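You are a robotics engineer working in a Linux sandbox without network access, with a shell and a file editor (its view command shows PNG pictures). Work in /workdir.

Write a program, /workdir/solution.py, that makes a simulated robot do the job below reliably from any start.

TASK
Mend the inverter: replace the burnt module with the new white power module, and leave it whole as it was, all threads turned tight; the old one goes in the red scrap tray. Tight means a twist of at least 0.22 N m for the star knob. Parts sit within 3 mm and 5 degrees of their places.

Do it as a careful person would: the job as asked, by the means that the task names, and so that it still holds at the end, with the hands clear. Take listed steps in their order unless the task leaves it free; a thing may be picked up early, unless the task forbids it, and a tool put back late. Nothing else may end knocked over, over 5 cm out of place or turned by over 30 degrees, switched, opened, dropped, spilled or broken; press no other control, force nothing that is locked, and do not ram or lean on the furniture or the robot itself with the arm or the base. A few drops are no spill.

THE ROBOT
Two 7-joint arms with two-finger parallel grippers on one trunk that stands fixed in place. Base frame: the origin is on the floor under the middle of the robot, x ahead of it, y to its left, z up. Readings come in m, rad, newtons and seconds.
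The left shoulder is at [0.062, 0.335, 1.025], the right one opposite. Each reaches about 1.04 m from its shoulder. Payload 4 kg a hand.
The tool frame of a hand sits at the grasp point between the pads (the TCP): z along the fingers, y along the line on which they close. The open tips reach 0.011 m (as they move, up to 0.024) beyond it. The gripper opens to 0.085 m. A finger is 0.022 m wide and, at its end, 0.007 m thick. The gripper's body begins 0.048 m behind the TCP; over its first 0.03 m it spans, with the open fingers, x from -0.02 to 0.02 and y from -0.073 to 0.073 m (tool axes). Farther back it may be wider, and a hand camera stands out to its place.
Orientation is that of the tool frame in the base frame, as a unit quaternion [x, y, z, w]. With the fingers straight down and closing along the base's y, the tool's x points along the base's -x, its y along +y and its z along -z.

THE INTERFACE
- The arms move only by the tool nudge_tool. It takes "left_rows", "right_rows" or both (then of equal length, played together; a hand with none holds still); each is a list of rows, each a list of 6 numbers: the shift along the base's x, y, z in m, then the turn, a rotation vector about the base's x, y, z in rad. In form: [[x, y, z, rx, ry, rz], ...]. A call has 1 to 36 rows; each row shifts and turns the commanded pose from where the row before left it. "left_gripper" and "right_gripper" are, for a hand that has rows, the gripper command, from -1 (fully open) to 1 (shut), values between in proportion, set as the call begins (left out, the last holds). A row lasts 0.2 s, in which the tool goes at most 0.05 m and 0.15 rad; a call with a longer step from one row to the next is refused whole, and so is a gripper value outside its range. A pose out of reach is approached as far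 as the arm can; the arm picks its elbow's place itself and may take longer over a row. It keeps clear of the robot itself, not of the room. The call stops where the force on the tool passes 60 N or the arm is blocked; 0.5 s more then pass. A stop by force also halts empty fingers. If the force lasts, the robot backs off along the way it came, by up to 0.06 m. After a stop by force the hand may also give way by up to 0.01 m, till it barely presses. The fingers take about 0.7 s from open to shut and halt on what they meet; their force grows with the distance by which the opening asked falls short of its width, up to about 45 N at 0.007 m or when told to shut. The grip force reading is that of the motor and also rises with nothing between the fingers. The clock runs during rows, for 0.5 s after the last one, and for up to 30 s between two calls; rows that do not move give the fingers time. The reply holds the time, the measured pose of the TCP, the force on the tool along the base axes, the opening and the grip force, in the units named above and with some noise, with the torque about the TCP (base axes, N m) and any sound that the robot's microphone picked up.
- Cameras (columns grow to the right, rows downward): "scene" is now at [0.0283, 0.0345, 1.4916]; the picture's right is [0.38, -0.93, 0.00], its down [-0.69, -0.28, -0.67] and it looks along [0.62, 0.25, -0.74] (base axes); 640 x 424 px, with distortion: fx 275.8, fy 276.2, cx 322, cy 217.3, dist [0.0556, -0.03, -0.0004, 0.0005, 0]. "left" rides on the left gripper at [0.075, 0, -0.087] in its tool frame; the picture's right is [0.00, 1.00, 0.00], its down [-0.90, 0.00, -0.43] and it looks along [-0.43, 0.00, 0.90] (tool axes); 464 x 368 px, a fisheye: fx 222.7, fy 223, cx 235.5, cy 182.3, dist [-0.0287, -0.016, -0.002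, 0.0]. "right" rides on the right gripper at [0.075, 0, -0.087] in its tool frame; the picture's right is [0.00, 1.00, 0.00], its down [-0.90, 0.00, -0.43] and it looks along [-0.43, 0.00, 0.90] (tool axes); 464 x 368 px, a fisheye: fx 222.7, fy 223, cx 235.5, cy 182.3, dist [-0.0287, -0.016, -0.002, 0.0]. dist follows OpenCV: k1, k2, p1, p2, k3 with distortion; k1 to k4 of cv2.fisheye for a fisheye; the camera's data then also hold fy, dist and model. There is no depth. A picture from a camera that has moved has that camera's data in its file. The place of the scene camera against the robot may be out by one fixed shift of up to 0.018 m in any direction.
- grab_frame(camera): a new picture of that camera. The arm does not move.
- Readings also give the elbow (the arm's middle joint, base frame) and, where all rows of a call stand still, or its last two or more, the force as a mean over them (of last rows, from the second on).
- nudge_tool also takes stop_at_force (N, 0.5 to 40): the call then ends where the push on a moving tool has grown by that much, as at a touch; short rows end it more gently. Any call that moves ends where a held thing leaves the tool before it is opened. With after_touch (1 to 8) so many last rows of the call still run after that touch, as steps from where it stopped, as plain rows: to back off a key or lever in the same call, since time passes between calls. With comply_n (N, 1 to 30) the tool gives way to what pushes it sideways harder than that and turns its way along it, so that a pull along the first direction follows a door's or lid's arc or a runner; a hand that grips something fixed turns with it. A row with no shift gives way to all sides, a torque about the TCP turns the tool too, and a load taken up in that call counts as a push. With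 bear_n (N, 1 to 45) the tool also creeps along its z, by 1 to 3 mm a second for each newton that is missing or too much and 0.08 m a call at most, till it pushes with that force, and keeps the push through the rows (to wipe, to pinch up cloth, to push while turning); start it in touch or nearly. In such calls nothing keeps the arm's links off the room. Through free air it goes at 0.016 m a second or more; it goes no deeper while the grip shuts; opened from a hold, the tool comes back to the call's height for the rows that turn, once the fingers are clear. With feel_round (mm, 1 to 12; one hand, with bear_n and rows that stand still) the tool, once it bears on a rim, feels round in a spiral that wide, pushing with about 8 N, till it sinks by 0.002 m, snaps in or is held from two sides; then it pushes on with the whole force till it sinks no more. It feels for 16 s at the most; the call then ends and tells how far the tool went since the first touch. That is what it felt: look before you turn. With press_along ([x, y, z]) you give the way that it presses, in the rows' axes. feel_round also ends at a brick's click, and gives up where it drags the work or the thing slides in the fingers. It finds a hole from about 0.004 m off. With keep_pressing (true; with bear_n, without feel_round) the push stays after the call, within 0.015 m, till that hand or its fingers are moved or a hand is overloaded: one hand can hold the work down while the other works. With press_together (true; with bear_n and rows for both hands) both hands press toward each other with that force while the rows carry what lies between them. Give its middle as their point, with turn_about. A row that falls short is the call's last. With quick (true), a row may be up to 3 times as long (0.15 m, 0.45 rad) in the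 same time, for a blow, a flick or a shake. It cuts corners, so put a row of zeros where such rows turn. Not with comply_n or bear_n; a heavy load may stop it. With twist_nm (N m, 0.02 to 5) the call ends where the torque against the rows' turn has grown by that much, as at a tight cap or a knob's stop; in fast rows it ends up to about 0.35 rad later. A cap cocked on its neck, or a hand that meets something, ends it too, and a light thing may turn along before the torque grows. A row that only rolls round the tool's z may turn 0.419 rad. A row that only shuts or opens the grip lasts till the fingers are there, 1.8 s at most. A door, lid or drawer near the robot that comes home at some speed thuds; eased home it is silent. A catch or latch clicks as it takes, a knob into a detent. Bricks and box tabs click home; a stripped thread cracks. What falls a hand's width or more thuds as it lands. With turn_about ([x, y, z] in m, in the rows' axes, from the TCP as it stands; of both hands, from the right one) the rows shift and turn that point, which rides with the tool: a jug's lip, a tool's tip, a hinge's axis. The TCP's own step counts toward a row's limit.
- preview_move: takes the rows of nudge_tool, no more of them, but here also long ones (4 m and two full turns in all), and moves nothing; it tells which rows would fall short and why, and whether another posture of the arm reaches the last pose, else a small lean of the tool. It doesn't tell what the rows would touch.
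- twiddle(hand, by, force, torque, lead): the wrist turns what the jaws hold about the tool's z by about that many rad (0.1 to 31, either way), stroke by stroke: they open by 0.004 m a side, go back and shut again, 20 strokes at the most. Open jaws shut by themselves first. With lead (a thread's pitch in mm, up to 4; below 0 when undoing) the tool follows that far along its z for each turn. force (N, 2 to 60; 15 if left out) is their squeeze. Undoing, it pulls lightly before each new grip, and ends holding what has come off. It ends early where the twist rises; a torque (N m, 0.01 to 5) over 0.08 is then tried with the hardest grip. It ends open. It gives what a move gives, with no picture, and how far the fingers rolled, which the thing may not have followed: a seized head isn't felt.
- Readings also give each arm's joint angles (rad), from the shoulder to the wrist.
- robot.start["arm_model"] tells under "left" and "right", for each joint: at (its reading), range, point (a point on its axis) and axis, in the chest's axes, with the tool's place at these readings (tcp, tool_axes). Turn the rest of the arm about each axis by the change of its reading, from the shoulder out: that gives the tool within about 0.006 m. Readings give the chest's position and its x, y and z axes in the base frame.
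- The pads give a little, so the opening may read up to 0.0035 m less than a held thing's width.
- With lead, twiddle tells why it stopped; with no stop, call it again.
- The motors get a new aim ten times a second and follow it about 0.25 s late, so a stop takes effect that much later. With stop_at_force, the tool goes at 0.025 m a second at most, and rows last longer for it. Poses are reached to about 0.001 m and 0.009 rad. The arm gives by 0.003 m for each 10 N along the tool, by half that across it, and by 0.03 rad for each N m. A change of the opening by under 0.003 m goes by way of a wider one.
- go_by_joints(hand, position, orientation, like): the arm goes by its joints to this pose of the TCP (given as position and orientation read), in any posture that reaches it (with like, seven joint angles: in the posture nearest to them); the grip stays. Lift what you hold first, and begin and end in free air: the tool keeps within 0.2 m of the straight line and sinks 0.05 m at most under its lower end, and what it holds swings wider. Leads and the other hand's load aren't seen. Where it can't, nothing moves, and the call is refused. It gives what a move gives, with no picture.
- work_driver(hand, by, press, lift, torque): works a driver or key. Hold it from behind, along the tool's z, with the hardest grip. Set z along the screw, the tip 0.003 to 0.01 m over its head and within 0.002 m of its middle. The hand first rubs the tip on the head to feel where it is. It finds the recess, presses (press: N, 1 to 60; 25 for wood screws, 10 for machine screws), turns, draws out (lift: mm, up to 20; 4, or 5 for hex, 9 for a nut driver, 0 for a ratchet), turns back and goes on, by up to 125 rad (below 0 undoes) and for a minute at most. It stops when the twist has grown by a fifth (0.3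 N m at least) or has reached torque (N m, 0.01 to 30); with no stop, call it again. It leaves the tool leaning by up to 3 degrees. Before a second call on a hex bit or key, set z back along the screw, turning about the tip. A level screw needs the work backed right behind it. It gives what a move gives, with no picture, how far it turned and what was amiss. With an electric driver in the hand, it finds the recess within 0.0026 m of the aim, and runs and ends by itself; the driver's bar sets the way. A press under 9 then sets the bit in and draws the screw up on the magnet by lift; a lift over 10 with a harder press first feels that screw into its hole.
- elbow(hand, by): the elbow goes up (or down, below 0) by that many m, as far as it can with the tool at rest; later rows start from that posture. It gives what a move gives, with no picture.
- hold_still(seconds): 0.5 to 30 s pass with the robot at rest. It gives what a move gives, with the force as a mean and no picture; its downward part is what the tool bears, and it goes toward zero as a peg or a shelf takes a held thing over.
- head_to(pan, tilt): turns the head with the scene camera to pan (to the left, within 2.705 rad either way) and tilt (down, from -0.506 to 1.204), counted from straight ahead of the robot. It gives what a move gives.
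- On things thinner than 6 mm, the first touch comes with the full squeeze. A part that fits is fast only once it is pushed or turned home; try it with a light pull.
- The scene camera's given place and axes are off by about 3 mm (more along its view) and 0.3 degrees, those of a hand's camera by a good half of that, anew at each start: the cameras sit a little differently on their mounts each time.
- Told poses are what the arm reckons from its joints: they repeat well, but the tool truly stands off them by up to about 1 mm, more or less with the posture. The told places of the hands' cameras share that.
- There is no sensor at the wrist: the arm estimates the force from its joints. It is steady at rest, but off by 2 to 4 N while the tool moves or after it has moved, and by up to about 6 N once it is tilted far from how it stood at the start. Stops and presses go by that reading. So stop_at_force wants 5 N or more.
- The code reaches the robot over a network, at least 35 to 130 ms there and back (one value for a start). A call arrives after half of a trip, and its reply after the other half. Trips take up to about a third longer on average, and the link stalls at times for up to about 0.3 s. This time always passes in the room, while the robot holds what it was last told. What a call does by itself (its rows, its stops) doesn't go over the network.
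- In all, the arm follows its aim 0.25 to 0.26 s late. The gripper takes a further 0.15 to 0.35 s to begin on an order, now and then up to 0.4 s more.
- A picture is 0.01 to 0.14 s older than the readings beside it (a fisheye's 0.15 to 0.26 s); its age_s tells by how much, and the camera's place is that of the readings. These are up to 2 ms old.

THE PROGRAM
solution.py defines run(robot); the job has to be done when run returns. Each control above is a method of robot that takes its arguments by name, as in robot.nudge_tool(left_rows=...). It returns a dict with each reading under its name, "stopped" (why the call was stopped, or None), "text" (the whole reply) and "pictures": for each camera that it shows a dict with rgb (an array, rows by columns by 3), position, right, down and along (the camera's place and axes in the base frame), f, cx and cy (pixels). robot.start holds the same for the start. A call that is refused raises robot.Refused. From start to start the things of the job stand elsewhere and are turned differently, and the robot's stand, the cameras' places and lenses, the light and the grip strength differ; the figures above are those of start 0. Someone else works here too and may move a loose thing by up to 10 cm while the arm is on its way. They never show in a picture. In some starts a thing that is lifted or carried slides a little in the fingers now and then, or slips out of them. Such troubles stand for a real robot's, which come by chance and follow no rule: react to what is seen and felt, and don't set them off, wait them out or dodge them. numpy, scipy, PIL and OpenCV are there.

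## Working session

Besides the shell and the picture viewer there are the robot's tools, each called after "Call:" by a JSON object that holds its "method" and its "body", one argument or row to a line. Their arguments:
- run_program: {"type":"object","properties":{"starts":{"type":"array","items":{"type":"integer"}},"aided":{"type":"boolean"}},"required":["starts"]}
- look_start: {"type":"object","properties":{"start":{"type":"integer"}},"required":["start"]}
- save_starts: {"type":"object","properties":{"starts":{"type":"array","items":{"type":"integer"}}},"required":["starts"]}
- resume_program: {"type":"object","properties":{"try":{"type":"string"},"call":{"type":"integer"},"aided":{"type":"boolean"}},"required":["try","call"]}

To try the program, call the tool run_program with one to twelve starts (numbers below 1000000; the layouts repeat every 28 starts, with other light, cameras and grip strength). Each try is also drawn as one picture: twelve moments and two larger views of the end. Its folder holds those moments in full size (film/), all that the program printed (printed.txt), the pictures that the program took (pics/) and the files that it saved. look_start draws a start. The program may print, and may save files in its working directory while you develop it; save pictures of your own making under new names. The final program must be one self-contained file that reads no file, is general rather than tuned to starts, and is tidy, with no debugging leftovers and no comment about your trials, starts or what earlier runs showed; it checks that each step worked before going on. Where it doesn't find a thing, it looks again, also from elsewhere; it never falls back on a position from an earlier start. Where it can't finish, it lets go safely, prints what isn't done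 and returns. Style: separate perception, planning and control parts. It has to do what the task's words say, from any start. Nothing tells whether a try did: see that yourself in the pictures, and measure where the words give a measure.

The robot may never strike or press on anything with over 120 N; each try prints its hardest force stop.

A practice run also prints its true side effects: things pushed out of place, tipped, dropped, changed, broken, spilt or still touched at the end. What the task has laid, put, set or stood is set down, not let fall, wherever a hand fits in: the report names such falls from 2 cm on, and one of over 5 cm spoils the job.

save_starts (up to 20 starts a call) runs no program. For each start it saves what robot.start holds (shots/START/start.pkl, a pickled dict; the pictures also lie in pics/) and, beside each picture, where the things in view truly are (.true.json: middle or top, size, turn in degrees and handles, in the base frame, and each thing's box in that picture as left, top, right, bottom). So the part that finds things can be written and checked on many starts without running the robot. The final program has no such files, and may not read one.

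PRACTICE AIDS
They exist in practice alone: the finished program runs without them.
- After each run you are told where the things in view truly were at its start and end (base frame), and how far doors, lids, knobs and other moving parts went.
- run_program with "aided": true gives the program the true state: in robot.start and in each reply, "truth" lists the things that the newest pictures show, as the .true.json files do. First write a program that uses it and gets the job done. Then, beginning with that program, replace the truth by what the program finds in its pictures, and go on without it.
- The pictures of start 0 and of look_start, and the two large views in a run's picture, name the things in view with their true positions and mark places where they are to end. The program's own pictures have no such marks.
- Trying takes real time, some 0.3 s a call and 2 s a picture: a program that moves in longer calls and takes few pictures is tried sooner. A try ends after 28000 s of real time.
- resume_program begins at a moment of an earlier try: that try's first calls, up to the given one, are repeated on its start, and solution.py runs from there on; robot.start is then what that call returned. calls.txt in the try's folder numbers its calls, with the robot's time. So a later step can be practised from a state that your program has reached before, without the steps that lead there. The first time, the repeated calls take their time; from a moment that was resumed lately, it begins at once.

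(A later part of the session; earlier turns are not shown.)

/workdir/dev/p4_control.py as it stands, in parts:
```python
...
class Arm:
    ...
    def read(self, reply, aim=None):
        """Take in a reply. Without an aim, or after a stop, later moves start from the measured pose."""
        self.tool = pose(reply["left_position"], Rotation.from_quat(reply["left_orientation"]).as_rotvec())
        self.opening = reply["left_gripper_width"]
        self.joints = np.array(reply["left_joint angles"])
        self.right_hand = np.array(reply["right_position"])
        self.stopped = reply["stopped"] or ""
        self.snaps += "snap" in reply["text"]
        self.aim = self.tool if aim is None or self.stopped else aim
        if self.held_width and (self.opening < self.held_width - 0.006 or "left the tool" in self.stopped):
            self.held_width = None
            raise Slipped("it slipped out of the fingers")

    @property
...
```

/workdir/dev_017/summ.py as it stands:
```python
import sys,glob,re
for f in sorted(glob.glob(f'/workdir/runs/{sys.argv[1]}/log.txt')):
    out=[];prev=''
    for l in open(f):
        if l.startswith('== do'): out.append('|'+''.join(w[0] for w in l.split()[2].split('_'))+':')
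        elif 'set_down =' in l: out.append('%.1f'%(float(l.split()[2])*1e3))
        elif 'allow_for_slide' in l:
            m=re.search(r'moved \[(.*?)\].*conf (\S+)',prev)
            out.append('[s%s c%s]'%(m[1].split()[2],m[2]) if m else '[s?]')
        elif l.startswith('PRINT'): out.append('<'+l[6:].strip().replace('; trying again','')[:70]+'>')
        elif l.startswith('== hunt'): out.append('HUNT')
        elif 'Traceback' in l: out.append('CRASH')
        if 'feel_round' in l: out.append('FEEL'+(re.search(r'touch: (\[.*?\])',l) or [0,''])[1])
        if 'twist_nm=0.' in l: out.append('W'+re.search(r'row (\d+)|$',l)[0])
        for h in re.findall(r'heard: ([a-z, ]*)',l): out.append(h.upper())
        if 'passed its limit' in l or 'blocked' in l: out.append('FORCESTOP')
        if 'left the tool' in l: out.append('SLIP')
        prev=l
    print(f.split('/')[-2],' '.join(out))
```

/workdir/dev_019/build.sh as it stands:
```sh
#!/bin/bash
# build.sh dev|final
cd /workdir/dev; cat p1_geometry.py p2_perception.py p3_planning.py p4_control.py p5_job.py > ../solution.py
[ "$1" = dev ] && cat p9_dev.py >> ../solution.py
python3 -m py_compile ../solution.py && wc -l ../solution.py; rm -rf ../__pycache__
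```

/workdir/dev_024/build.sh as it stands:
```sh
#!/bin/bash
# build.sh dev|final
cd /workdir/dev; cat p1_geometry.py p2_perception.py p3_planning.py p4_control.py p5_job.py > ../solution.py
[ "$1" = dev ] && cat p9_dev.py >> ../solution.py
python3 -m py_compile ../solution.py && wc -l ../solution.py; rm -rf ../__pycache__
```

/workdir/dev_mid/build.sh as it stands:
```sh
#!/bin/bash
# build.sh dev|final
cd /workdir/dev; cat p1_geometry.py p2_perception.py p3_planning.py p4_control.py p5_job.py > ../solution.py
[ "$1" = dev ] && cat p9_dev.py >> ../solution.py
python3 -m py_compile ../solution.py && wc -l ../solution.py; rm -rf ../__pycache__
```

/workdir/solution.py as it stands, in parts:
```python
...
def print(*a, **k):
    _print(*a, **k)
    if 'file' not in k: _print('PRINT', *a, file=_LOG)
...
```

Call:
{"method": "run_program", "body": {
  "starts": [75,80,81,82,83,84,85,86,87,88,89,90]
}}

```text
start 75: the program ran to its end; ended at 783 s after 222 calls; force stops 0; side effects: none; picture: runs/036_start75/film.png
truly, at the start (base frame, m): white power module middle [0.665, 0.471, 0.795], turned -90.0 degrees; white power module middle [0.516, 0.28, 0.752], turned -14.0 degrees; blue clamp bar middle [0.665, 0.435, 0.81], turned -90.0 degrees; orange finger guard middle [0.665, 0.435, 0.816], turned -90.0 degrees; burnt module middle [0.665, 0.399, 0.795], turned -90.0 degrees; red scrap tray top [0.694, 0.266, 0.744], turned -84.0 degrees; grey caddy middle [0.651, 0.075, 0.753], turned -90.0 degrees
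truly, at the end (base frame, m): white power module middle [0.666, 0.471, 0.795], turned -90.0 degrees; white power module middle [0.665, 0.399, 0.795], turned 91.0 degrees; blue clamp bar middle [0.665, 0.436, 0.81], turned -90.0 degrees; orange finger guard middle [0.665, 0.435, 0.816], turned -90.0 degrees; burnt module middle [0.696, 0.265, 0.756], turned -173.0 degrees; red scrap tray top [0.694, 0.266, 0.744], turned -84.0 degrees; finned heat sink middle [0.665, 0.435, 0.783], turned -90.0 degrees; red scrap tray middle [0.694, 0.266, 0.751], turned -84.0 degrees; leaflet middle [0.924, 0.436, 0.873], turned -92.0 degrees; grey caddy middle [0.651, 0.075, 0.753], turned -90.0 degrees
The inverter is mended, and the burnt module lies in the scrap tray.

start 80: the program ran to its end; ended at 840 s after 247 calls; force stops 0; side effects: none; picture: runs/036_start80/film.png
truly, at the start (base frame, m): white power module middle [0.665, 0.471, 0.795], turned -90.0 degrees; white power module middle [0.592, 0.259, 0.752], turned 131.0 degrees; blue clamp bar middle [0.665, 0.435, 0.81], turned -90.0 degrees; orange finger guard middle [0.665, 0.435, 0.816], turned -90.0 degrees; burnt module middle [0.665, 0.399, 0.795], turned -90.0 degrees; red scrap tray top [0.72, 0.257, 0.744], turned -90.0 degrees; finned heat sink middle [0.665, 0.435, 0.783], turned -90.0 degrees; grey caddy middle [0.651, 0.075, 0.753], turned -90.0 degrees
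truly, at the end (base frame, m): white power module middle [0.665, 0.471, 0.795], turned -90.0 degrees; white power module middle [0.665, 0.399, 0.795], turned -90.0 degrees; blue clamp bar middle [0.665, 0.435, 0.81], turned -90.0 degrees; orange finger guard middle [0.665, 0.435, 0.816], turned -90.0 degrees; burnt module middle [0.722, 0.255, 0.756], turned -180.0 degrees; red scrap tray top [0.72, 0.257, 0.744], turned -90.0 degrees; finned heat sink middle [0.665, 0.435, 0.783], turned -90.0 degrees; red scrap tray middle [0.72, 0.257, 0.751], turned -90.0 degrees; leaflet middle [0.934, 0.42, 0.873], turned -92.0 degrees; grey caddy middle [0.651, 0.075, 0.753], turned -90.0 degrees
fit new module: it slipped out of the fingers; trying again
The inverter is mended, and the burnt module lies in the scrap tray.

start 81: the program ran to its end; ended at 782 s after 221 calls; force stops 0; side effects: none; picture: runs/036_start81/film.png
truly, at the start (base frame, m): white power module middle [0.665, 0.371, 0.795], turned -90.0 degrees; white power module middle [0.536, 0.143, 0.752], turned -172.0 degrees; blue clamp bar middle [0.665, 0.335, 0.81], turned -90.0 degrees; orange finger guard middle [0.665, 0.335, 0.816], turned -90.0 degrees; burnt module middle [0.665, 0.299, 0.795], turned -90.0 degrees; red scrap tray top [0.72, 0.157, 0.744], turned -90.0 degrees; grey caddy middle [0.651, -0.025, 0.753], turned -90.0 degrees; finned heat sink middle [0.665, 0.335, 0.783], turned -90.0 degrees
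truly, at the end (base frame, m): white power module middle [0.666, 0.371, 0.795], turned -90.0 degrees; white power module middle [0.665, 0.299, 0.795], turned -90.0 degrees; blue clamp bar middle [0.666, 0.335, 0.81], turned -90.0 degrees; orange finger guard middle [0.665, 0.335, 0.816], turned -90.0 degrees; burnt module middle [0.723, 0.155, 0.756], turned 180.0 degrees; red scrap tray top [0.72, 0.157, 0.744], turned -90.0 degrees; finned heat sink middle [0.665, 0.335, 0.783], turned -90.0 degrees; red scrap tray middle [0.72, 0.157, 0.751], turned -90.0 degrees; leaflet middle [0.918, 0.404, 0.873], turned -84.0 degrees; grey caddy middle [0.651, -0.025, 0.753], turned -90.0 degrees
The inverter is mended, and the burnt module lies in the scrap tray.

start 82: the program ran to its end; ended at 855 s after 249 calls; force stops 0; side effects: none; picture: runs/036_start82/film.png
truly, at the start (base frame, m): white power module middle [0.665, 0.321, 0.795], turned -90.0 degrees; white power module middle [0.588, 0.106, 0.752], turned 7.0 degrees; blue clamp bar middle [0.665, 0.285, 0.81], turned -90.0 degrees; orange finger guard middle [0.665, 0.285, 0.816], turned -90.0 degrees; burnt module middle [0.665, 0.249, 0.795], turned -90.0 degrees; red scrap tray top [0.712, 0.119, 0.744], turned 74.0 degrees; finned heat sink middle [0.665, 0.285, 0.783], turned -90.0 degrees; grey caddy middle [0.651, -0.075, 0.753], turned -90.0 degrees
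truly, at the end (base frame, m): white power module middle [0.665, 0.321, 0.795], turned -90.0 degrees; white power module middle [0.664, 0.25, 0.795], turned 90.0 degrees; blue clamp bar middle [0.664, 0.286, 0.81], turned -90.0 degrees; orange finger guard middle [0.664, 0.285, 0.816], turned -91.0 degrees; burnt module middle [0.714, 0.119, 0.756], turned 165.0 degrees; red scrap tray top [0.712, 0.119, 0.744], turned 74.0 degrees; finned heat sink middle [0.664, 0.285, 0.783], turned -90.0 degrees; red scrap tray middle [0.712, 0.119, 0.751], turned 74.0 degrees; grey caddy middle [0.651, -0.075, 0.753], turned -90.0 degrees; leaflet middle [0.942, 0.316, 0.873], turned -107.0 degrees
The inverter is mended, and the burnt module lies in the scrap tray.

start 83: the program ran to its end; ended at 792 s after 218 calls; force stops 0; side effects: none; picture: runs/036_start83/film.png
truly, at the start (base frame, m): white power module middle [0.665, 0.321, 0.795], turned -90.0 degrees; white power module middle [0.565, 0.16, 0.752], turned -138.0 degrees; blue clamp bar middle [0.665, 0.285, 0.81], turned -90.0 degrees; orange finger guard middle [0.665, 0.285, 0.816], turned -90.0 degrees; burnt module middle [0.665, 0.249, 0.795], turned -90.0 degrees; red scrap tray top [0.705, 0.121, 0.744], turned 35.0 degrees; finned heat sink middle [0.665, 0.285, 0.783], turned -90.0 degrees
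truly, at the end (base frame, m): white power module middle [0.666, 0.32, 0.795], turned -90.0 degrees; white power module middle [0.665, 0.248, 0.795], turned -90.0 degrees; blue clamp bar middle [0.664, 0.284, 0.81], turned -91.0 degrees; orange finger guard middle [0.665, 0.284, 0.816], turned -90.0 degrees; burnt module middle [0.706, 0.12, 0.756], turned -55.0 degrees; red scrap tray top [0.705, 0.121, 0.744], turned 35.0 degrees; finned heat sink middle [0.665, 0.284, 0.783], turned -90.0 degrees; red scrap tray middle [0.705, 0.121, 0.751], turned 35.0 degrees; leaflet middle [0.918, 0.338, 0.873], turned -98.0 degrees; grey caddy middle [0.651, -0.075, 0.753], turned -90.0 degrees
The inverter is mended, and the burnt module lies in the scrap tray.

start 84: the program ran to its end; ended at 789 s after 220 calls; force stops 0; side effects: none; picture: runs/036_start84/film.png
truly, at the start (base frame, m): white power module middle [0.665, 0.371, 0.795], turned -90.0 degrees; white power module middle [0.522, 0.328, 0.752], turned -31.0 degrees; blue clamp bar middle [0.665, 0.335, 0.81], turned -90.0 degrees; orange finger guard middle [0.665, 0.335, 0.816], turned -90.0 degrees; burnt module middle [0.665, 0.299, 0.795], turned -90.0 degrees; red scrap tray top [0.681, 0.162, 0.744], turned -147.0 degrees; grey caddy middle [0.651, -0.025, 0.753], turned -90.0 degrees; finned heat sink middle [0.665, 0.335, 0.783], turned -90.0 degrees; red scrap tray middle [0.681, 0.162, 0.751], turned -147.0 degrees
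truly, at the end (base frame, m): white power module middle [0.663, 0.371, 0.795], turned -89.0 degrees; white power module middle [0.664, 0.299, 0.795], turned -89.0 degrees; blue clamp bar middle [0.664, 0.336, 0.81], turned -89.0 degrees; orange finger guard middle [0.664, 0.335, 0.816], turned -89.0 degrees; burnt module middle [0.683, 0.161, 0.756], turned -57.0 degrees; red scrap tray top [0.681, 0.162, 0.744], turned -147.0 degrees; finned heat sink middle [0.664, 0.335, 0.783], turned -89.0 degrees; red scrap tray middle [0.681, 0.162, 0.751], turned -147.0 degrees; leaflet middle [0.871, 0.446, 0.873], turned -93.0 degrees; grey caddy middle [0.651, -0.025, 0.753], turned -90.0 degrees
The inverter is mended, and the burnt module lies in the scrap tray.

start 85: the program ran to its end; ended at 942 s after 278 calls; force stops 0; side effects: none; picture: runs/036_start85/film.png
truly, at the start (base frame, m): white power module middle [0.665, 0.371, 0.795], turned -90.0 degrees; white power module middle [0.524, 0.215, 0.752], turned 118.0 degrees; blue clamp bar middle [0.665, 0.335, 0.81], turned -90.0 degrees; orange finger guard middle [0.665, 0.335, 0.816], turned -90.0 degrees; burnt module middle [0.665, 0.299, 0.795], turned -90.0 degrees; red scrap tray top [0.634, 0.144, 0.744], turned -99.0 degrees; red scrap tray middle [0.634, 0.144, 0.751], turned -99.0 degrees; grey caddy middle [0.651, -0.025, 0.753], turned -90.0 degrees
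truly, at the end (base frame, m): white power module middle [0.665, 0.371, 0.795], turned -90.0 degrees; white power module middle [0.665, 0.299, 0.795], turned -90.0 degrees; blue clamp bar middle [0.665, 0.336, 0.81], turned -91.0 degrees; orange finger guard middle [0.665, 0.335, 0.816], turned -90.0 degrees; burnt module middle [0.635, 0.142, 0.756], turned 170.0 degrees; red scrap tray top [0.634, 0.144, 0.744], turned -99.0 degrees; finned heat sink middle [0.665, 0.335, 0.783], turned -90.0 degrees; red scrap tray middle [0.634, 0.144, 0.751], turned -99.0 degrees; leaflet middle [0.896, 0.364, 0.873], turned -73.0 degrees; grey caddy middle [0.651, -0.025, 0.753], turned -90.0 degrees
fit bar: it slipped out of the fingers; trying again
fit bar: it slipped out of the fingers; trying again
The inverter is mended, and the burnt module lies in the scrap tray.

start 86: the program ran to its end; ended at 786 s after 218 calls; force stops 0; side effects: none; picture: runs/036_start86/film.png
truly, at the start (base frame, m): white power module middle [0.665, 0.321, 0.795], turned -90.0 degrees; white power module middle [0.77, 0.239, 0.752], turned -58.0 degrees; blue clamp bar middle [0.665, 0.285, 0.81], turned -90.0 degrees; orange finger guard middle [0.665, 0.285, 0.816], turned -90.0 degrees; burnt module middle [0.665, 0.249, 0.795], turned -90.0 degrees; red scrap tray top [0.72, 0.107, 0.744], turned -90.0 degrees; finned heat sink middle [0.665, 0.285, 0.783], turned -90.0 degrees
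truly, at the end (base frame, m): white power module middle [0.666, 0.32, 0.795], turned -90.0 degrees; white power module middle [0.666, 0.249, 0.795], turned -89.0 degrees; blue clamp bar middle [0.666, 0.285, 0.81], turned -90.0 degrees; orange finger guard middle [0.665, 0.285, 0.816], turned -90.0 degrees; burnt module middle [0.721, 0.106, 0.756], turned -180.0 degrees; red scrap tray top [0.72, 0.107, 0.744], turned -90.0 degrees; finned heat sink middle [0.665, 0.285, 0.783], turned -90.0 degrees; red scrap tray middle [0.72, 0.107, 0.751], turned -90.0 degrees; leaflet middle [0.941, 0.274, 0.873], turned -82.0 degrees; grey caddy middle [0.651, -0.075, 0.753], turned -90.0 degrees
The inverter is mended, and the burnt module lies in the scrap tray.

start 87: the program ran to its end; ended at 834 s after 243 calls; force stops 0; side effects: none; picture: runs/036_start87/film.png
truly, at the start (base frame, m): white power module middle [0.665, 0.321, 0.795], turned -90.0 degrees; white power module middle [0.542, 0.077, 0.752], turned -28.0 degrees; blue clamp bar middle [0.665, 0.285, 0.81], turned -90.0 degrees; orange finger guard middle [0.665, 0.285, 0.816], turned -90.0 degrees; burnt module middle [0.665, 0.249, 0.795], turned -90.0 degrees; red scrap tray top [0.695, 0.121, 0.744], turned -84.0 degrees; grey caddy middle [0.651, -0.075, 0.753], turned -90.0 degrees; red scrap tray middle [0.695, 0.121, 0.751], turned -84.0 degrees; finned heat sink middle [0.665, 0.285, 0.783], turned -90.0 degrees
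truly, at the end (base frame, m): white power module middle [0.665, 0.321, 0.795], turned -90.0 degrees; white power module middle [0.665, 0.249, 0.795], turned 90.0 degrees; blue clamp bar middle [0.665, 0.284, 0.81], turned -90.0 degrees; orange finger guard middle [0.665, 0.285, 0.816], turned -90.0 degrees; burnt module middle [0.695, 0.12, 0.756], turned -174.0 degrees; red scrap tray top [0.695, 0.121, 0.744], turned -84.0 degrees; finned heat sink middle [0.665, 0.285, 0.783], turned -90.0 degrees; red scrap tray middle [0.695, 0.121, 0.751], turned -84.0 degrees; leaflet middle [0.895, 0.365, 0.873], turned -97.0 degrees; grey caddy middle [0.651, -0.075, 0.753], turned -90.0 degrees
fit new module: the fingers did not close on it; trying again
The inverter is mended, and the burnt module lies in the scrap tray.

start 88: the program ran to its end; ended at 783 s after 223 calls; force stops 0; side effects: none; picture: runs/036_start88/film.png
truly, at the start (base frame, m): white power module middle [0.665, 0.371, 0.795], turned -90.0 degrees; white power module middle [0.547, 0.184, 0.752], turned -146.0 degrees; blue clamp bar middle [0.665, 0.335, 0.81], turned -90.0 degrees; orange finger guard middle [0.665, 0.335, 0.816], turned -90.0 degrees; burnt module middle [0.665, 0.299, 0.795], turned -90.0 degrees; red scrap tray top [0.707, 0.159, 0.744], turned 100.0 degrees; finned heat sink middle [0.665, 0.335, 0.783], turned -90.0 degrees
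truly, at the end (base frame, m): white power module middle [0.666, 0.371, 0.795], turned -90.0 degrees; white power module middle [0.666, 0.299, 0.795], turned -90.0 degrees; blue clamp bar middle [0.666, 0.335, 0.81], turned -90.0 degrees; orange finger guard middle [0.665, 0.335, 0.816], turned -90.0 degrees; burnt module middle [0.71, 0.157, 0.756], turned -170.0 degrees; red scrap tray top [0.707, 0.159, 0.744], turned 100.0 degrees; finned heat sink middle [0.665, 0.335, 0.783], turned -90.0 degrees; red scrap tray middle [0.707, 0.159, 0.751], turned 100.0 degrees; leaflet middle [0.912, 0.409, 0.873], turned -83.0 degrees; grey caddy middle [0.651, -0.025, 0.753], turned -90.0 degrees
The inverter is mended, and the burnt module lies in the scrap tray.

start 89: the program ran to its end; ended at 796 s after 219 calls; force stops 0; side effects: none; picture: runs/036_start89/film.png
truly, at the start (base frame, m): white power module middle [0.665, 0.471, 0.795], turned -90.0 degrees; white power module middle [0.552, 0.345, 0.752], turned -61.0 degrees; blue clamp bar middle [0.665, 0.435, 0.81], turned -90.0 degrees; orange finger guard middle [0.665, 0.435, 0.816], turned -90.0 degrees; burnt module middle [0.665, 0.399, 0.795], turned -90.0 degrees; red scrap tray top [0.72, 0.257, 0.744], turned -90.0 degrees; finned heat sink middle [0.665, 0.435, 0.783], turned -90.0 degrees; grey caddy middle [0.651, 0.075, 0.753], turned -90.0 degrees
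truly, at the end (base frame, m): white power module middle [0.664, 0.471, 0.795], turned -90.0 degrees; white power module middle [0.664, 0.399, 0.795], turned -90.0 degrees; blue clamp bar middle [0.663, 0.436, 0.81], turned -90.0 degrees; orange finger guard middle [0.664, 0.435, 0.816], turned -90.0 degrees; burnt module middle [0.721, 0.256, 0.756], turned 180.0 degrees; red scrap tray top [0.72, 0.257, 0.744], turned -90.0 degrees; finned heat sink middle [0.664, 0.435, 0.783], turned -90.0 degrees; red scrap tray middle [0.72, 0.257, 0.751], turned -90.0 degrees; leaflet middle [0.895, 0.426, 0.873], turned -89.0 degrees; grey caddy middle [0.651, 0.075, 0.753], turned -90.0 degrees
The inverter is mended, and the burnt module lies in the scrap tray.

start 90: the program ran to its end; ended at 788 s after 218 calls; force stops 0; side effects: none; picture: runs/036_start90/film.png
truly, at the start (base frame, m): white power module middle [0.665, 0.371, 0.795], turned -90.0 degrees; white power module middle [0.55, 0.136, 0.752], turned 164.0 degrees; blue clamp bar middle [0.665, 0.335, 0.81], turned -90.0 degrees; orange finger guard middle [0.665, 0.335, 0.816], turned -90.0 degrees; burnt module middle [0.665, 0.299, 0.795], turned -90.0 degrees; red scrap tray top [0.72, 0.157, 0.744], turned -90.0 degrees; finned heat sink middle [0.665, 0.335, 0.783], turned -90.0 degrees; grey caddy middle [0.651, -0.025, 0.753], turned -90.0 degrees
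truly, at the end (base frame, m): white power module middle [0.666, 0.37, 0.795], turned -90.0 degrees; white power module middle [0.666, 0.299, 0.795], turned -90.0 degrees; blue clamp bar middle [0.666, 0.335, 0.81], turned -90.0 degrees; orange finger guard middle [0.665, 0.334, 0.816], turned -90.0 degrees; burnt module middle [0.722, 0.156, 0.756], turned -180.0 degrees; red scrap tray top [0.72, 0.157, 0.744], turned -90.0 degrees; finned heat sink middle [0.665, 0.334, 0.783], turned -90.0 degrees; red scrap tray middle [0.72, 0.157, 0.751], turned -90.0 degrees; grey caddy middle [0.651, -0.025, 0.753], turned -90.0 degrees; leaflet middle [0.951, 0.342, 0.873], turned -87.0 degrees
The inverter is mended, and the burnt module lies in the scrap tray.
```

```bash
cd /workdir; python3 dev/summ.py '036*' | cut -c1-420; echo "contacts:"; grep -lE "leant|hardest|stops so far|blocked|crack|REFUSED" runs/036*/log.txt; grep -v PIC runs/036_start75/log.txt | cut -c1-170 | sed -n 2,20p; cat runs/036_start85/printed.txt; grep -v PIC runs/036_start85/log.txt | grep -B3 "PRINT fit bar" | cut -c1-260
```

```text
036_start75 |s: |tog: POP -0.2 |tok: 0.0 |tob: 0.3 |fbm: |sbm: -0.3 |fnm: 0.2 -0.5 top829.0 -0.2 top829.3 |fb: 0.1 |fk: -0.3 W |tk: W9 W3 |fg: SNAP 14.7 [s-14.9 c1.00] DONE
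036_start80 |s: |tog: POP -0.1 |tok: -0.9 |tob: -0.3 |fbm: |sbm: -0.1 |fnm: SLIP <fit new module: it slipped out of the fingers> HUNT F(r0 1.00) 0.1 0.0 top829.0 -0.1 top828.9 |fb: -0.0 |fk: -2.6 W |tk: W10 W7 W4 |fg: SNAP 0.3 DONE
036_start81 |s: |tog: POP -0.1 |tok: -1.0 |tob: -0.1 |fbm: |sbm: -0.4 |fnm: 0.3 0.5 top828.8 0.6 top828.9 |fb: -0.0 |fk: 4.6 [s3.3 c0.50] FEEL[-0.0018, 0.0009, -0.0047] W |tk: W15 W3 |fg: SNAP 0.2 DONE
036_start82 |s: |tog: POP 0.2 |tok: -4.7 |tob: 0.1 |fbm: |sbm: 0.2 |fnm: {r0 w28 l0>0 to r0 [560. 125.]} 0.8 F(r0 1.00) 4.1 0.4 top829.1 0.3 top829.0 |fb: 0.1 |fk: 0.1 W |tk: W11 W3 |fg: SNAP 5.7 [s-5.5 c1.00] DONE
036_start83 |s: |tog: POP -0.4 |tok: -0.2 |tob: -0.1 |fbm: |sbm: -0.1 |fnm: 0.1 0.1 top828.9 -0.0 top828.8 |fb: 0.1 |fk: -0.4 W |tk: W8 W3 |fg: SNAP 0.1 DONE
036_start84 |s: |tog: POP -0.4 |tok: -0.7 |tob: 0.3 |fbm: |sbm: 0.0 |fnm: 0.1 0.1 top828.2 0.2 top828.3 |fb: -0.3 |fk: -0.1 W |tk: W13 W3 |fg: SNAP 0.5 DONE
036_start85 |s: |tog: POP -0.2 |tok: 0.3 |tob: -0.2 |fbm: |sbm: 0.1 |fnm: 5.0 -0.1 top829.5 -0.0 top829.6 |fb: SLIP <fit bar: it slipped out of the fingers> HUNT F(r0 0.87) SLIP <fit bar: it slipped out of the fingers> HUNT F(r0 0.96) 1.1 |fk: 4.3 [s1. c0.65] FEEL[-0.0025, 0.002, -0.0048] W |tk: W5 W9 W3 |fg: SNAP 0.3 DONE
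036_start86 |s: |tog: POP -1.0 |tok: -0.4 |tob: 0.3 |fbm: |sbm: 0.1 |fnm: -0.2 0.8 top829.6 0.7 top829.5 |fb: 0.3 |fk: -0.1 W |tk: W12 W3 |fg: SNAP 0.7 DONE
036_start87 |s: |tog: POP -0.3 |tok: -0.1 |tob: 0.1 |fbm: |sbm: -0.1 |fnm: <fit new module: the fingers did not close on it> HUNT F(r0 1.00) -0.0 -0.3 top828.8 -0.1 top829.0 |fb: -0.1 |fk: -0.3 W |tk: W17 W4 |fg: SNAP -0.0 DONE
036_start88 |s: |tog: POP -0.2 |tok: -0.1 |tob: -0.2 |fbm: |sbm: -0.4 |fnm: -0.2 0.8 top828.7 0.7 top828.6 |fb: 0.3 |fk: -1.8 W |tk: W9 W3 |fg: SNAP 0.0 DONE
036_start89 |s: |tog: POP -0.5 |tok: 0.2 |tob: 0.1 |fbm: |sbm: -0.1 |fnm: -0.1 0.2 top828.9 0.1 top828.8 |fb: 0.1 |fk: 0.1 W |tk: W5 W14 W3 |fg: SNAP 0.4 DONE
036_start90 |s: |tog: POP -0.2 |tok: -0.2 |tob: 0.1 |fbm: |sbm: -0.2 |fnm: 0.2 0.2 top828.7 0.4 top828.9 |fb: -0.0 |fk: -0.1 W |tk: W20 W3 |fg: SNAP 0.2 DONE
contacts:
1 t2 nudge_tool right_rows=9x sum [ -49.8 -335.4   26. ] 0.0 -> [ 267.9  374.1 1095.2] yaw -0.1 tilt 0.1 w 0.0853 F [-1.6, -0.3, -1.1] Tz 0.08 j7 -2.248  
2 t3 nudge_tool left_rows=1x sum [0. 0. 0.] 0.0 left_gripper=-1.0 -> [ 267.9  374.2 1095.2] yaw -0.0 tilt 0.2 w 0.0853 F [-1.4, -0.3, -1.1] Tz 0.12 j7 -2.248  
      search guard [1048.9  375.4  591. ] yaw 72.9 tilt 0.0 moved [ 387.8  -34.2  -89.    -0.     0.  1272.9] roll 0 vis 1.00 conf 0.45 ref 0.33 
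      search guard [1197.1  628.1  536.1] yaw 61.8 tilt 0.0 moved [ 575.2  240.9 -193.9   -0.    -0.  1079.1] roll 0 vis 1.00 conf 0.90 ref 0.04 
      search guard [804.2 320.  793.2] yaw 84.8 tilt 0.0 moved [ 221.7  -44.7   13.2    0.    -0.  1480.7] roll 0 vis 1.00 conf 0.50 ref 0.45 
      search guard [803.2 319.7 794. ] yaw 84.8 tilt 0.0 moved [ 260.   -22.6  -36.     0.    -0.  1480.7] roll 0 vis 1.00 conf 0.50 ref 0.45 
      search guard [802.2 319.4 794.8] yaw 84.7 tilt 0.0 moved [ 298.4   -0.4  -85.2    0.     0.  1478.9] roll 0 vis 1.00 conf 0.50 ref 0.45 
4 t11 go_by_joints hand=left position=[0.45 0.48 1.1 ] like=[ 0.2  0.8  0.4  1.1 -0.3  1.3 -1.4] orientation=[ 0.71  0.71 -0.    0.  ] -> [ 455.   479.9 1104.8] yaw -90.0
5 t12 head_to pan=0.4 tilt=0.85 -> [ 454.9  480.  1105. ] yaw -90.0 tilt 0.1 w 0.0853 F [-1.3, -0.8, -0.4] Tz 0.13 j7 -1.002  
      search guard [663.6 435.6 790.5] yaw 89.7 tilt 0.0 moved [ -19.4  123.3  110.5   -0.     0.  1566.3] roll 0 vis 1.00 conf 0.95 ref 0.00 
      search guard [663.4 435.5 790.6] yaw 89.7 tilt 0.0 moved [  21.   140.3   60.6   -0.     0.  1566.2] roll 0 vis 1.00 conf 0.95 ref 0.00 
      search guard [663.3 435.4 790.8] yaw 89.7 tilt 0.0 moved [  61.3  157.3   10.8   -0.     0.  1566.3] roll 0 vis 1.00 conf 0.95 ref 0.00 
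      search guard [663.  435.3 791. ] yaw 89.7 tilt 0.0 moved [ 101.5  174.3  -39.    -0.     0.  1565.9] roll 0 vis 1.00 conf 0.95 ref 0.00 
      search guard [663.  435.2 791.1] yaw 89.7 tilt 0.0 moved [ 142.   191.3  -88.9   -0.     0.  1565.9] roll 0 vis 1.00 conf 0.95 ref 0.00 
7 t15 go_by_joints hand=left position=[0.58 0.38 1.02] like=[ 0.2  0.8  0.4  1.1 -0.3  1.3 -1.4] orientation=[ 0.71  0.71 -0.    0.  ] -> [ 580.2  380.4 1020. ] yaw -89.8
      search guard [665.  436.1 785.2] yaw 89.8 tilt 0.0 moved [ 1.4  0.5 -5.3 -0.   0.   1. ] roll 0 vis 1.00 conf 0.97 ref 0.02 
9 t19 nudge_tool left_rows=13x sum [84.8 55.7  0. ] 84.1 -> [ 664.6  436.8 1020.3] yaw -5.8 tilt 0.5 w 0.0853 F [-2.2, 1.3, 0.4] Tz 0.14 j7 -2.587  
10 t22 nudge_tool left_rows=12x sum [  0.2  -0.4 -55. ] 0.1 stop_at_force=15 -> [664.9 436.6 965. ] yaw -5.8 tilt 0.2 w 0.0853 F [-2.4, -0.1, -1.0] Tz 0.19 j7 -2.543  
12 t28 nudge_tool left_rows=24x sum [ 0.  -0.3  0.1] -171.8 -> [664.7 436.6 965.5] yaw -177.6 tilt 0.0 w 0.0853 F [-2.3, -1.0, -3.3] Tz 0.14 j7 0.22  
fit bar: it slipped out of the fingers; trying again
fit bar: it slipped out of the fingers; trying again
The inverter is mended, and the burnt module lies in the scrap tray.
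136 t470 nudge_tool left_rows=5x sum [ 0.  0. 20.] 0.0 stop_at_force=20 -> [547.7 359.4 788.2] yaw -91.8 tilt 0.2 w 0.0199 F [0.2, -0.4, -0.7] Tz -0.15 j7 -1.216  
== fit_in
137 t472 nudge_tool left_rows=12x sum [119.  -79.3 112.6] 1.1 -> [548.4 358.  893.5] yaw -91.9 tilt 0.1 w 0.0 F [0.0, -2.3, 0.2] Tz -0.04 j7 -1.272 stopped in row 7: the held thing left the tool; the commanded pose is now the measured one 
PRINT fit bar: it slipped out of the fingers; trying again
--
164 t536 nudge_tool left_rows=5x sum [ 0.  0. 20.] 0.0 stop_at_force=20 -> [555.4 356.7 787.7] yaw -81.4 tilt 0.3 w 0.0199 F [-0.1, 0.2, -1.6] Tz 0.03 j7 -1.292  
== fit_in
165 t539 nudge_tool left_rows=12x sum [111.6 -76.6 112.7] -8.9 -> [584.8 335.1 901.7] yaw -84.0 tilt 0.2 w 0.0 F [0.3, -1.4, 0.0] Tz -0.01 j7 -1.393 stopped in row 9: the held thing left the tool; the commanded pose is now the measured one 
PRINT fit bar: it slipped out of the fingers; trying again
```

```bash
cd /workdir; python3 - <<'E'
p='dev/p4_control.py'; s=open(p).read()
s=s.replace('''        self.aim = self.tool if aim is None or self.stopped else aim
''','''        self.aim = self.tool if aim is None or self.stopped else aim
        for line in reply["text"].splitlines():
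            if "leant on" in line or "hardest" in line:
                print(f"Caution: {line}")
''').replace('''            if "leant on" in line or "hardest" in line:''','''            if "leant on" in line:''')
open(p,'w').write(s)
E
cp -r dev dev_036; dev/build.sh final; awk 'length>120' solution.py | wc -l; grep -nE "open\(|pickle|truth|DEV|_log|start[0-9 ]*[0-9]{1,2}\b|trial|import " solution.py; python3 -m pyflakes solution.py 2>&1 | head; sed -n 1,22p solution.py; grep -n "#" solution.py | grep -v "=====" | cut -c1-150; cp solution.py final_candidate.py
```

```text
1787 ../solution.py
0
6:from dataclasses import dataclass
7:from functools import cached_property, lru_cache
8:from itertools import groupby, islice, product
10:import cv2
11:import numpy as np
12:from scipy import ndimage
13:from scipy.optimize import least_squares
14:from scipy.spatial import ConvexHull
15:from scipy.spatial.transform import Rotation
python3.13: No module named pyflakes
"""Mend the inverter: swap the burnt power module for the new one and put all back together.

The file has five parts: geometry, perception, planning, control and the job itself.
All lengths are in m and all angles in rad. A pose is a 4 x 4 matrix in the base frame.
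"""
from dataclasses import dataclass
from functools import cached_property, lru_cache
from itertools import groupby, islice, product

import cv2
import numpy as np
from scipy import ndimage
from scipy.optimize import least_squares
from scipy.spatial import ConvexHull
from scipy.spatial.transform import Rotation

# ======================================================================================
# Geometry: poses, and the shapes of the parts and of the hand
# ======================================================================================

X, Y, Z = np.eye(3)

18:# Geometry: poses, and the shapes of the parts and of the hand
162:    period: float = np.pi          # it looks the same after this turn about z
163:    rests: tuple = (0,)            # it can lie on a table when rolled about x by these angles
164:    white: bool = False            # its sides take on the colour of what is round it: only its upper face is sure
193:PLATE = 0.043                      # heights above the foot of the heat sink
194:KNOB_SEAT = 0.075                  # of the knob's foot, when it is screwed down
195:THREAD_START = 0.0825              # and when its thread first takes
197:PITCH = 0.00125                    # of that thread
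198:SEATS = (-0.036, 0.036)            # places of the two modules along the heat sink
200:SIDE, HEAD = np.pi / 2, np.pi      # the rolls at which a part lies on its side and on its head
201:SLANT = 0.95                       # at this roll the knob lies on its hub and rim, and the bar tips over flat
292:# Perception: colours, cameras, and fitting the shapes to pictures
393:    points: np.ndarray             # in the thing's own frame
395:    normals: np.ndarray            # outward, in the picture
397:    sure: np.ndarray               # which of them must show if the pose is right
398:    visible: float                 # their share of the whole outline
451:    visible: float = 0.0           # the share of the outline that nothing hides
452:    confirmed: float = 0.0         # the share of that which lies on an edge of the right colour
453:    refuted: float = 0.0           # and which has a wrong colour on its inside
460:ON_LEVEL = np.array([0.05, 0.05, 1e-6, 1e-6, 1e-6, 0.5])       # how far a pose may be off, per axis
478:        return np.sign(off) * np.sqrt(np.log1p(off ** 2))      # so that stray edges count little
774:# Planning: grips, places and paths
777:MOST_LEAN = 1.1                    # of the fingers, away from straight down
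789:    tips: np.ndarray               # the pose of the fingertips in the part's frame
791:    opening: float                 # of the fingers before and after
800:GRIPS = {                          # by which a part is taken off and fitted
806:HOLDS = {                          # by which it can be picked up from any side
830:    wrist: float                   # the angle of the last joint
834:    SPAN = 0.727                   # the most from the shoulder to the wrist
876:        strangeness = np.pad(scene.strangeness()[1:-1, 1:-1], 1, constant_values=1.0)      # beyond the map: unknown
941:    held: np.ndarray               # the tool's pose in the part's frame
942:    rest: np.ndarray               # the part's pose afterwards, but for its place and its turn about the vertical
1042:# Control: checked moves of the left arm
1062:    TOUCH = 7.0                    # N: the push that counts as a touch
1069:        self.snaps = 0             # how many have been heard
1071:        self.bench_tone = None     # as the hand's camera sees it
1209:# The job
1215:GUARD_PLACE = pose(PLATE * Z)      # places on the heat sink
1220:SURE = 0.6                         # the least score of a fit that is acted on
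1221:LIKELY = 0.43                      # the same for a fallen part, which is fitted in three close views
1222:TIGHT = 0.48                       # N m: well over the 0.22 asked for, far below what the thread bears
1237:        self.in_work = None        # the name of the part that the present step handles
1238:        self.load = None           # the held part, with its pose in the tool frame
1240:        self.seat = None           # the place of the burnt module on the heat sink
1242:    # ---- moving and looking ----
1249:            points = np.vstack([points, load, load + 0.25 * self.load.shape.size[2] * Z])     # it may slide
1282:            if pan is not None:                # the arm may have hidden it from the head
1289:                    continue                   # a small drawing of the guard fits too, but seems to be far away
1413:    # ---- handling ----
1577:            arm.wrench(-1.2, TIGHT)            # from the very start of its thread it does not turn back
1643:    # ---- the steps ----
1782:    except Exception as failure:               # whatever went wrong, the hand still has to let go safely
```

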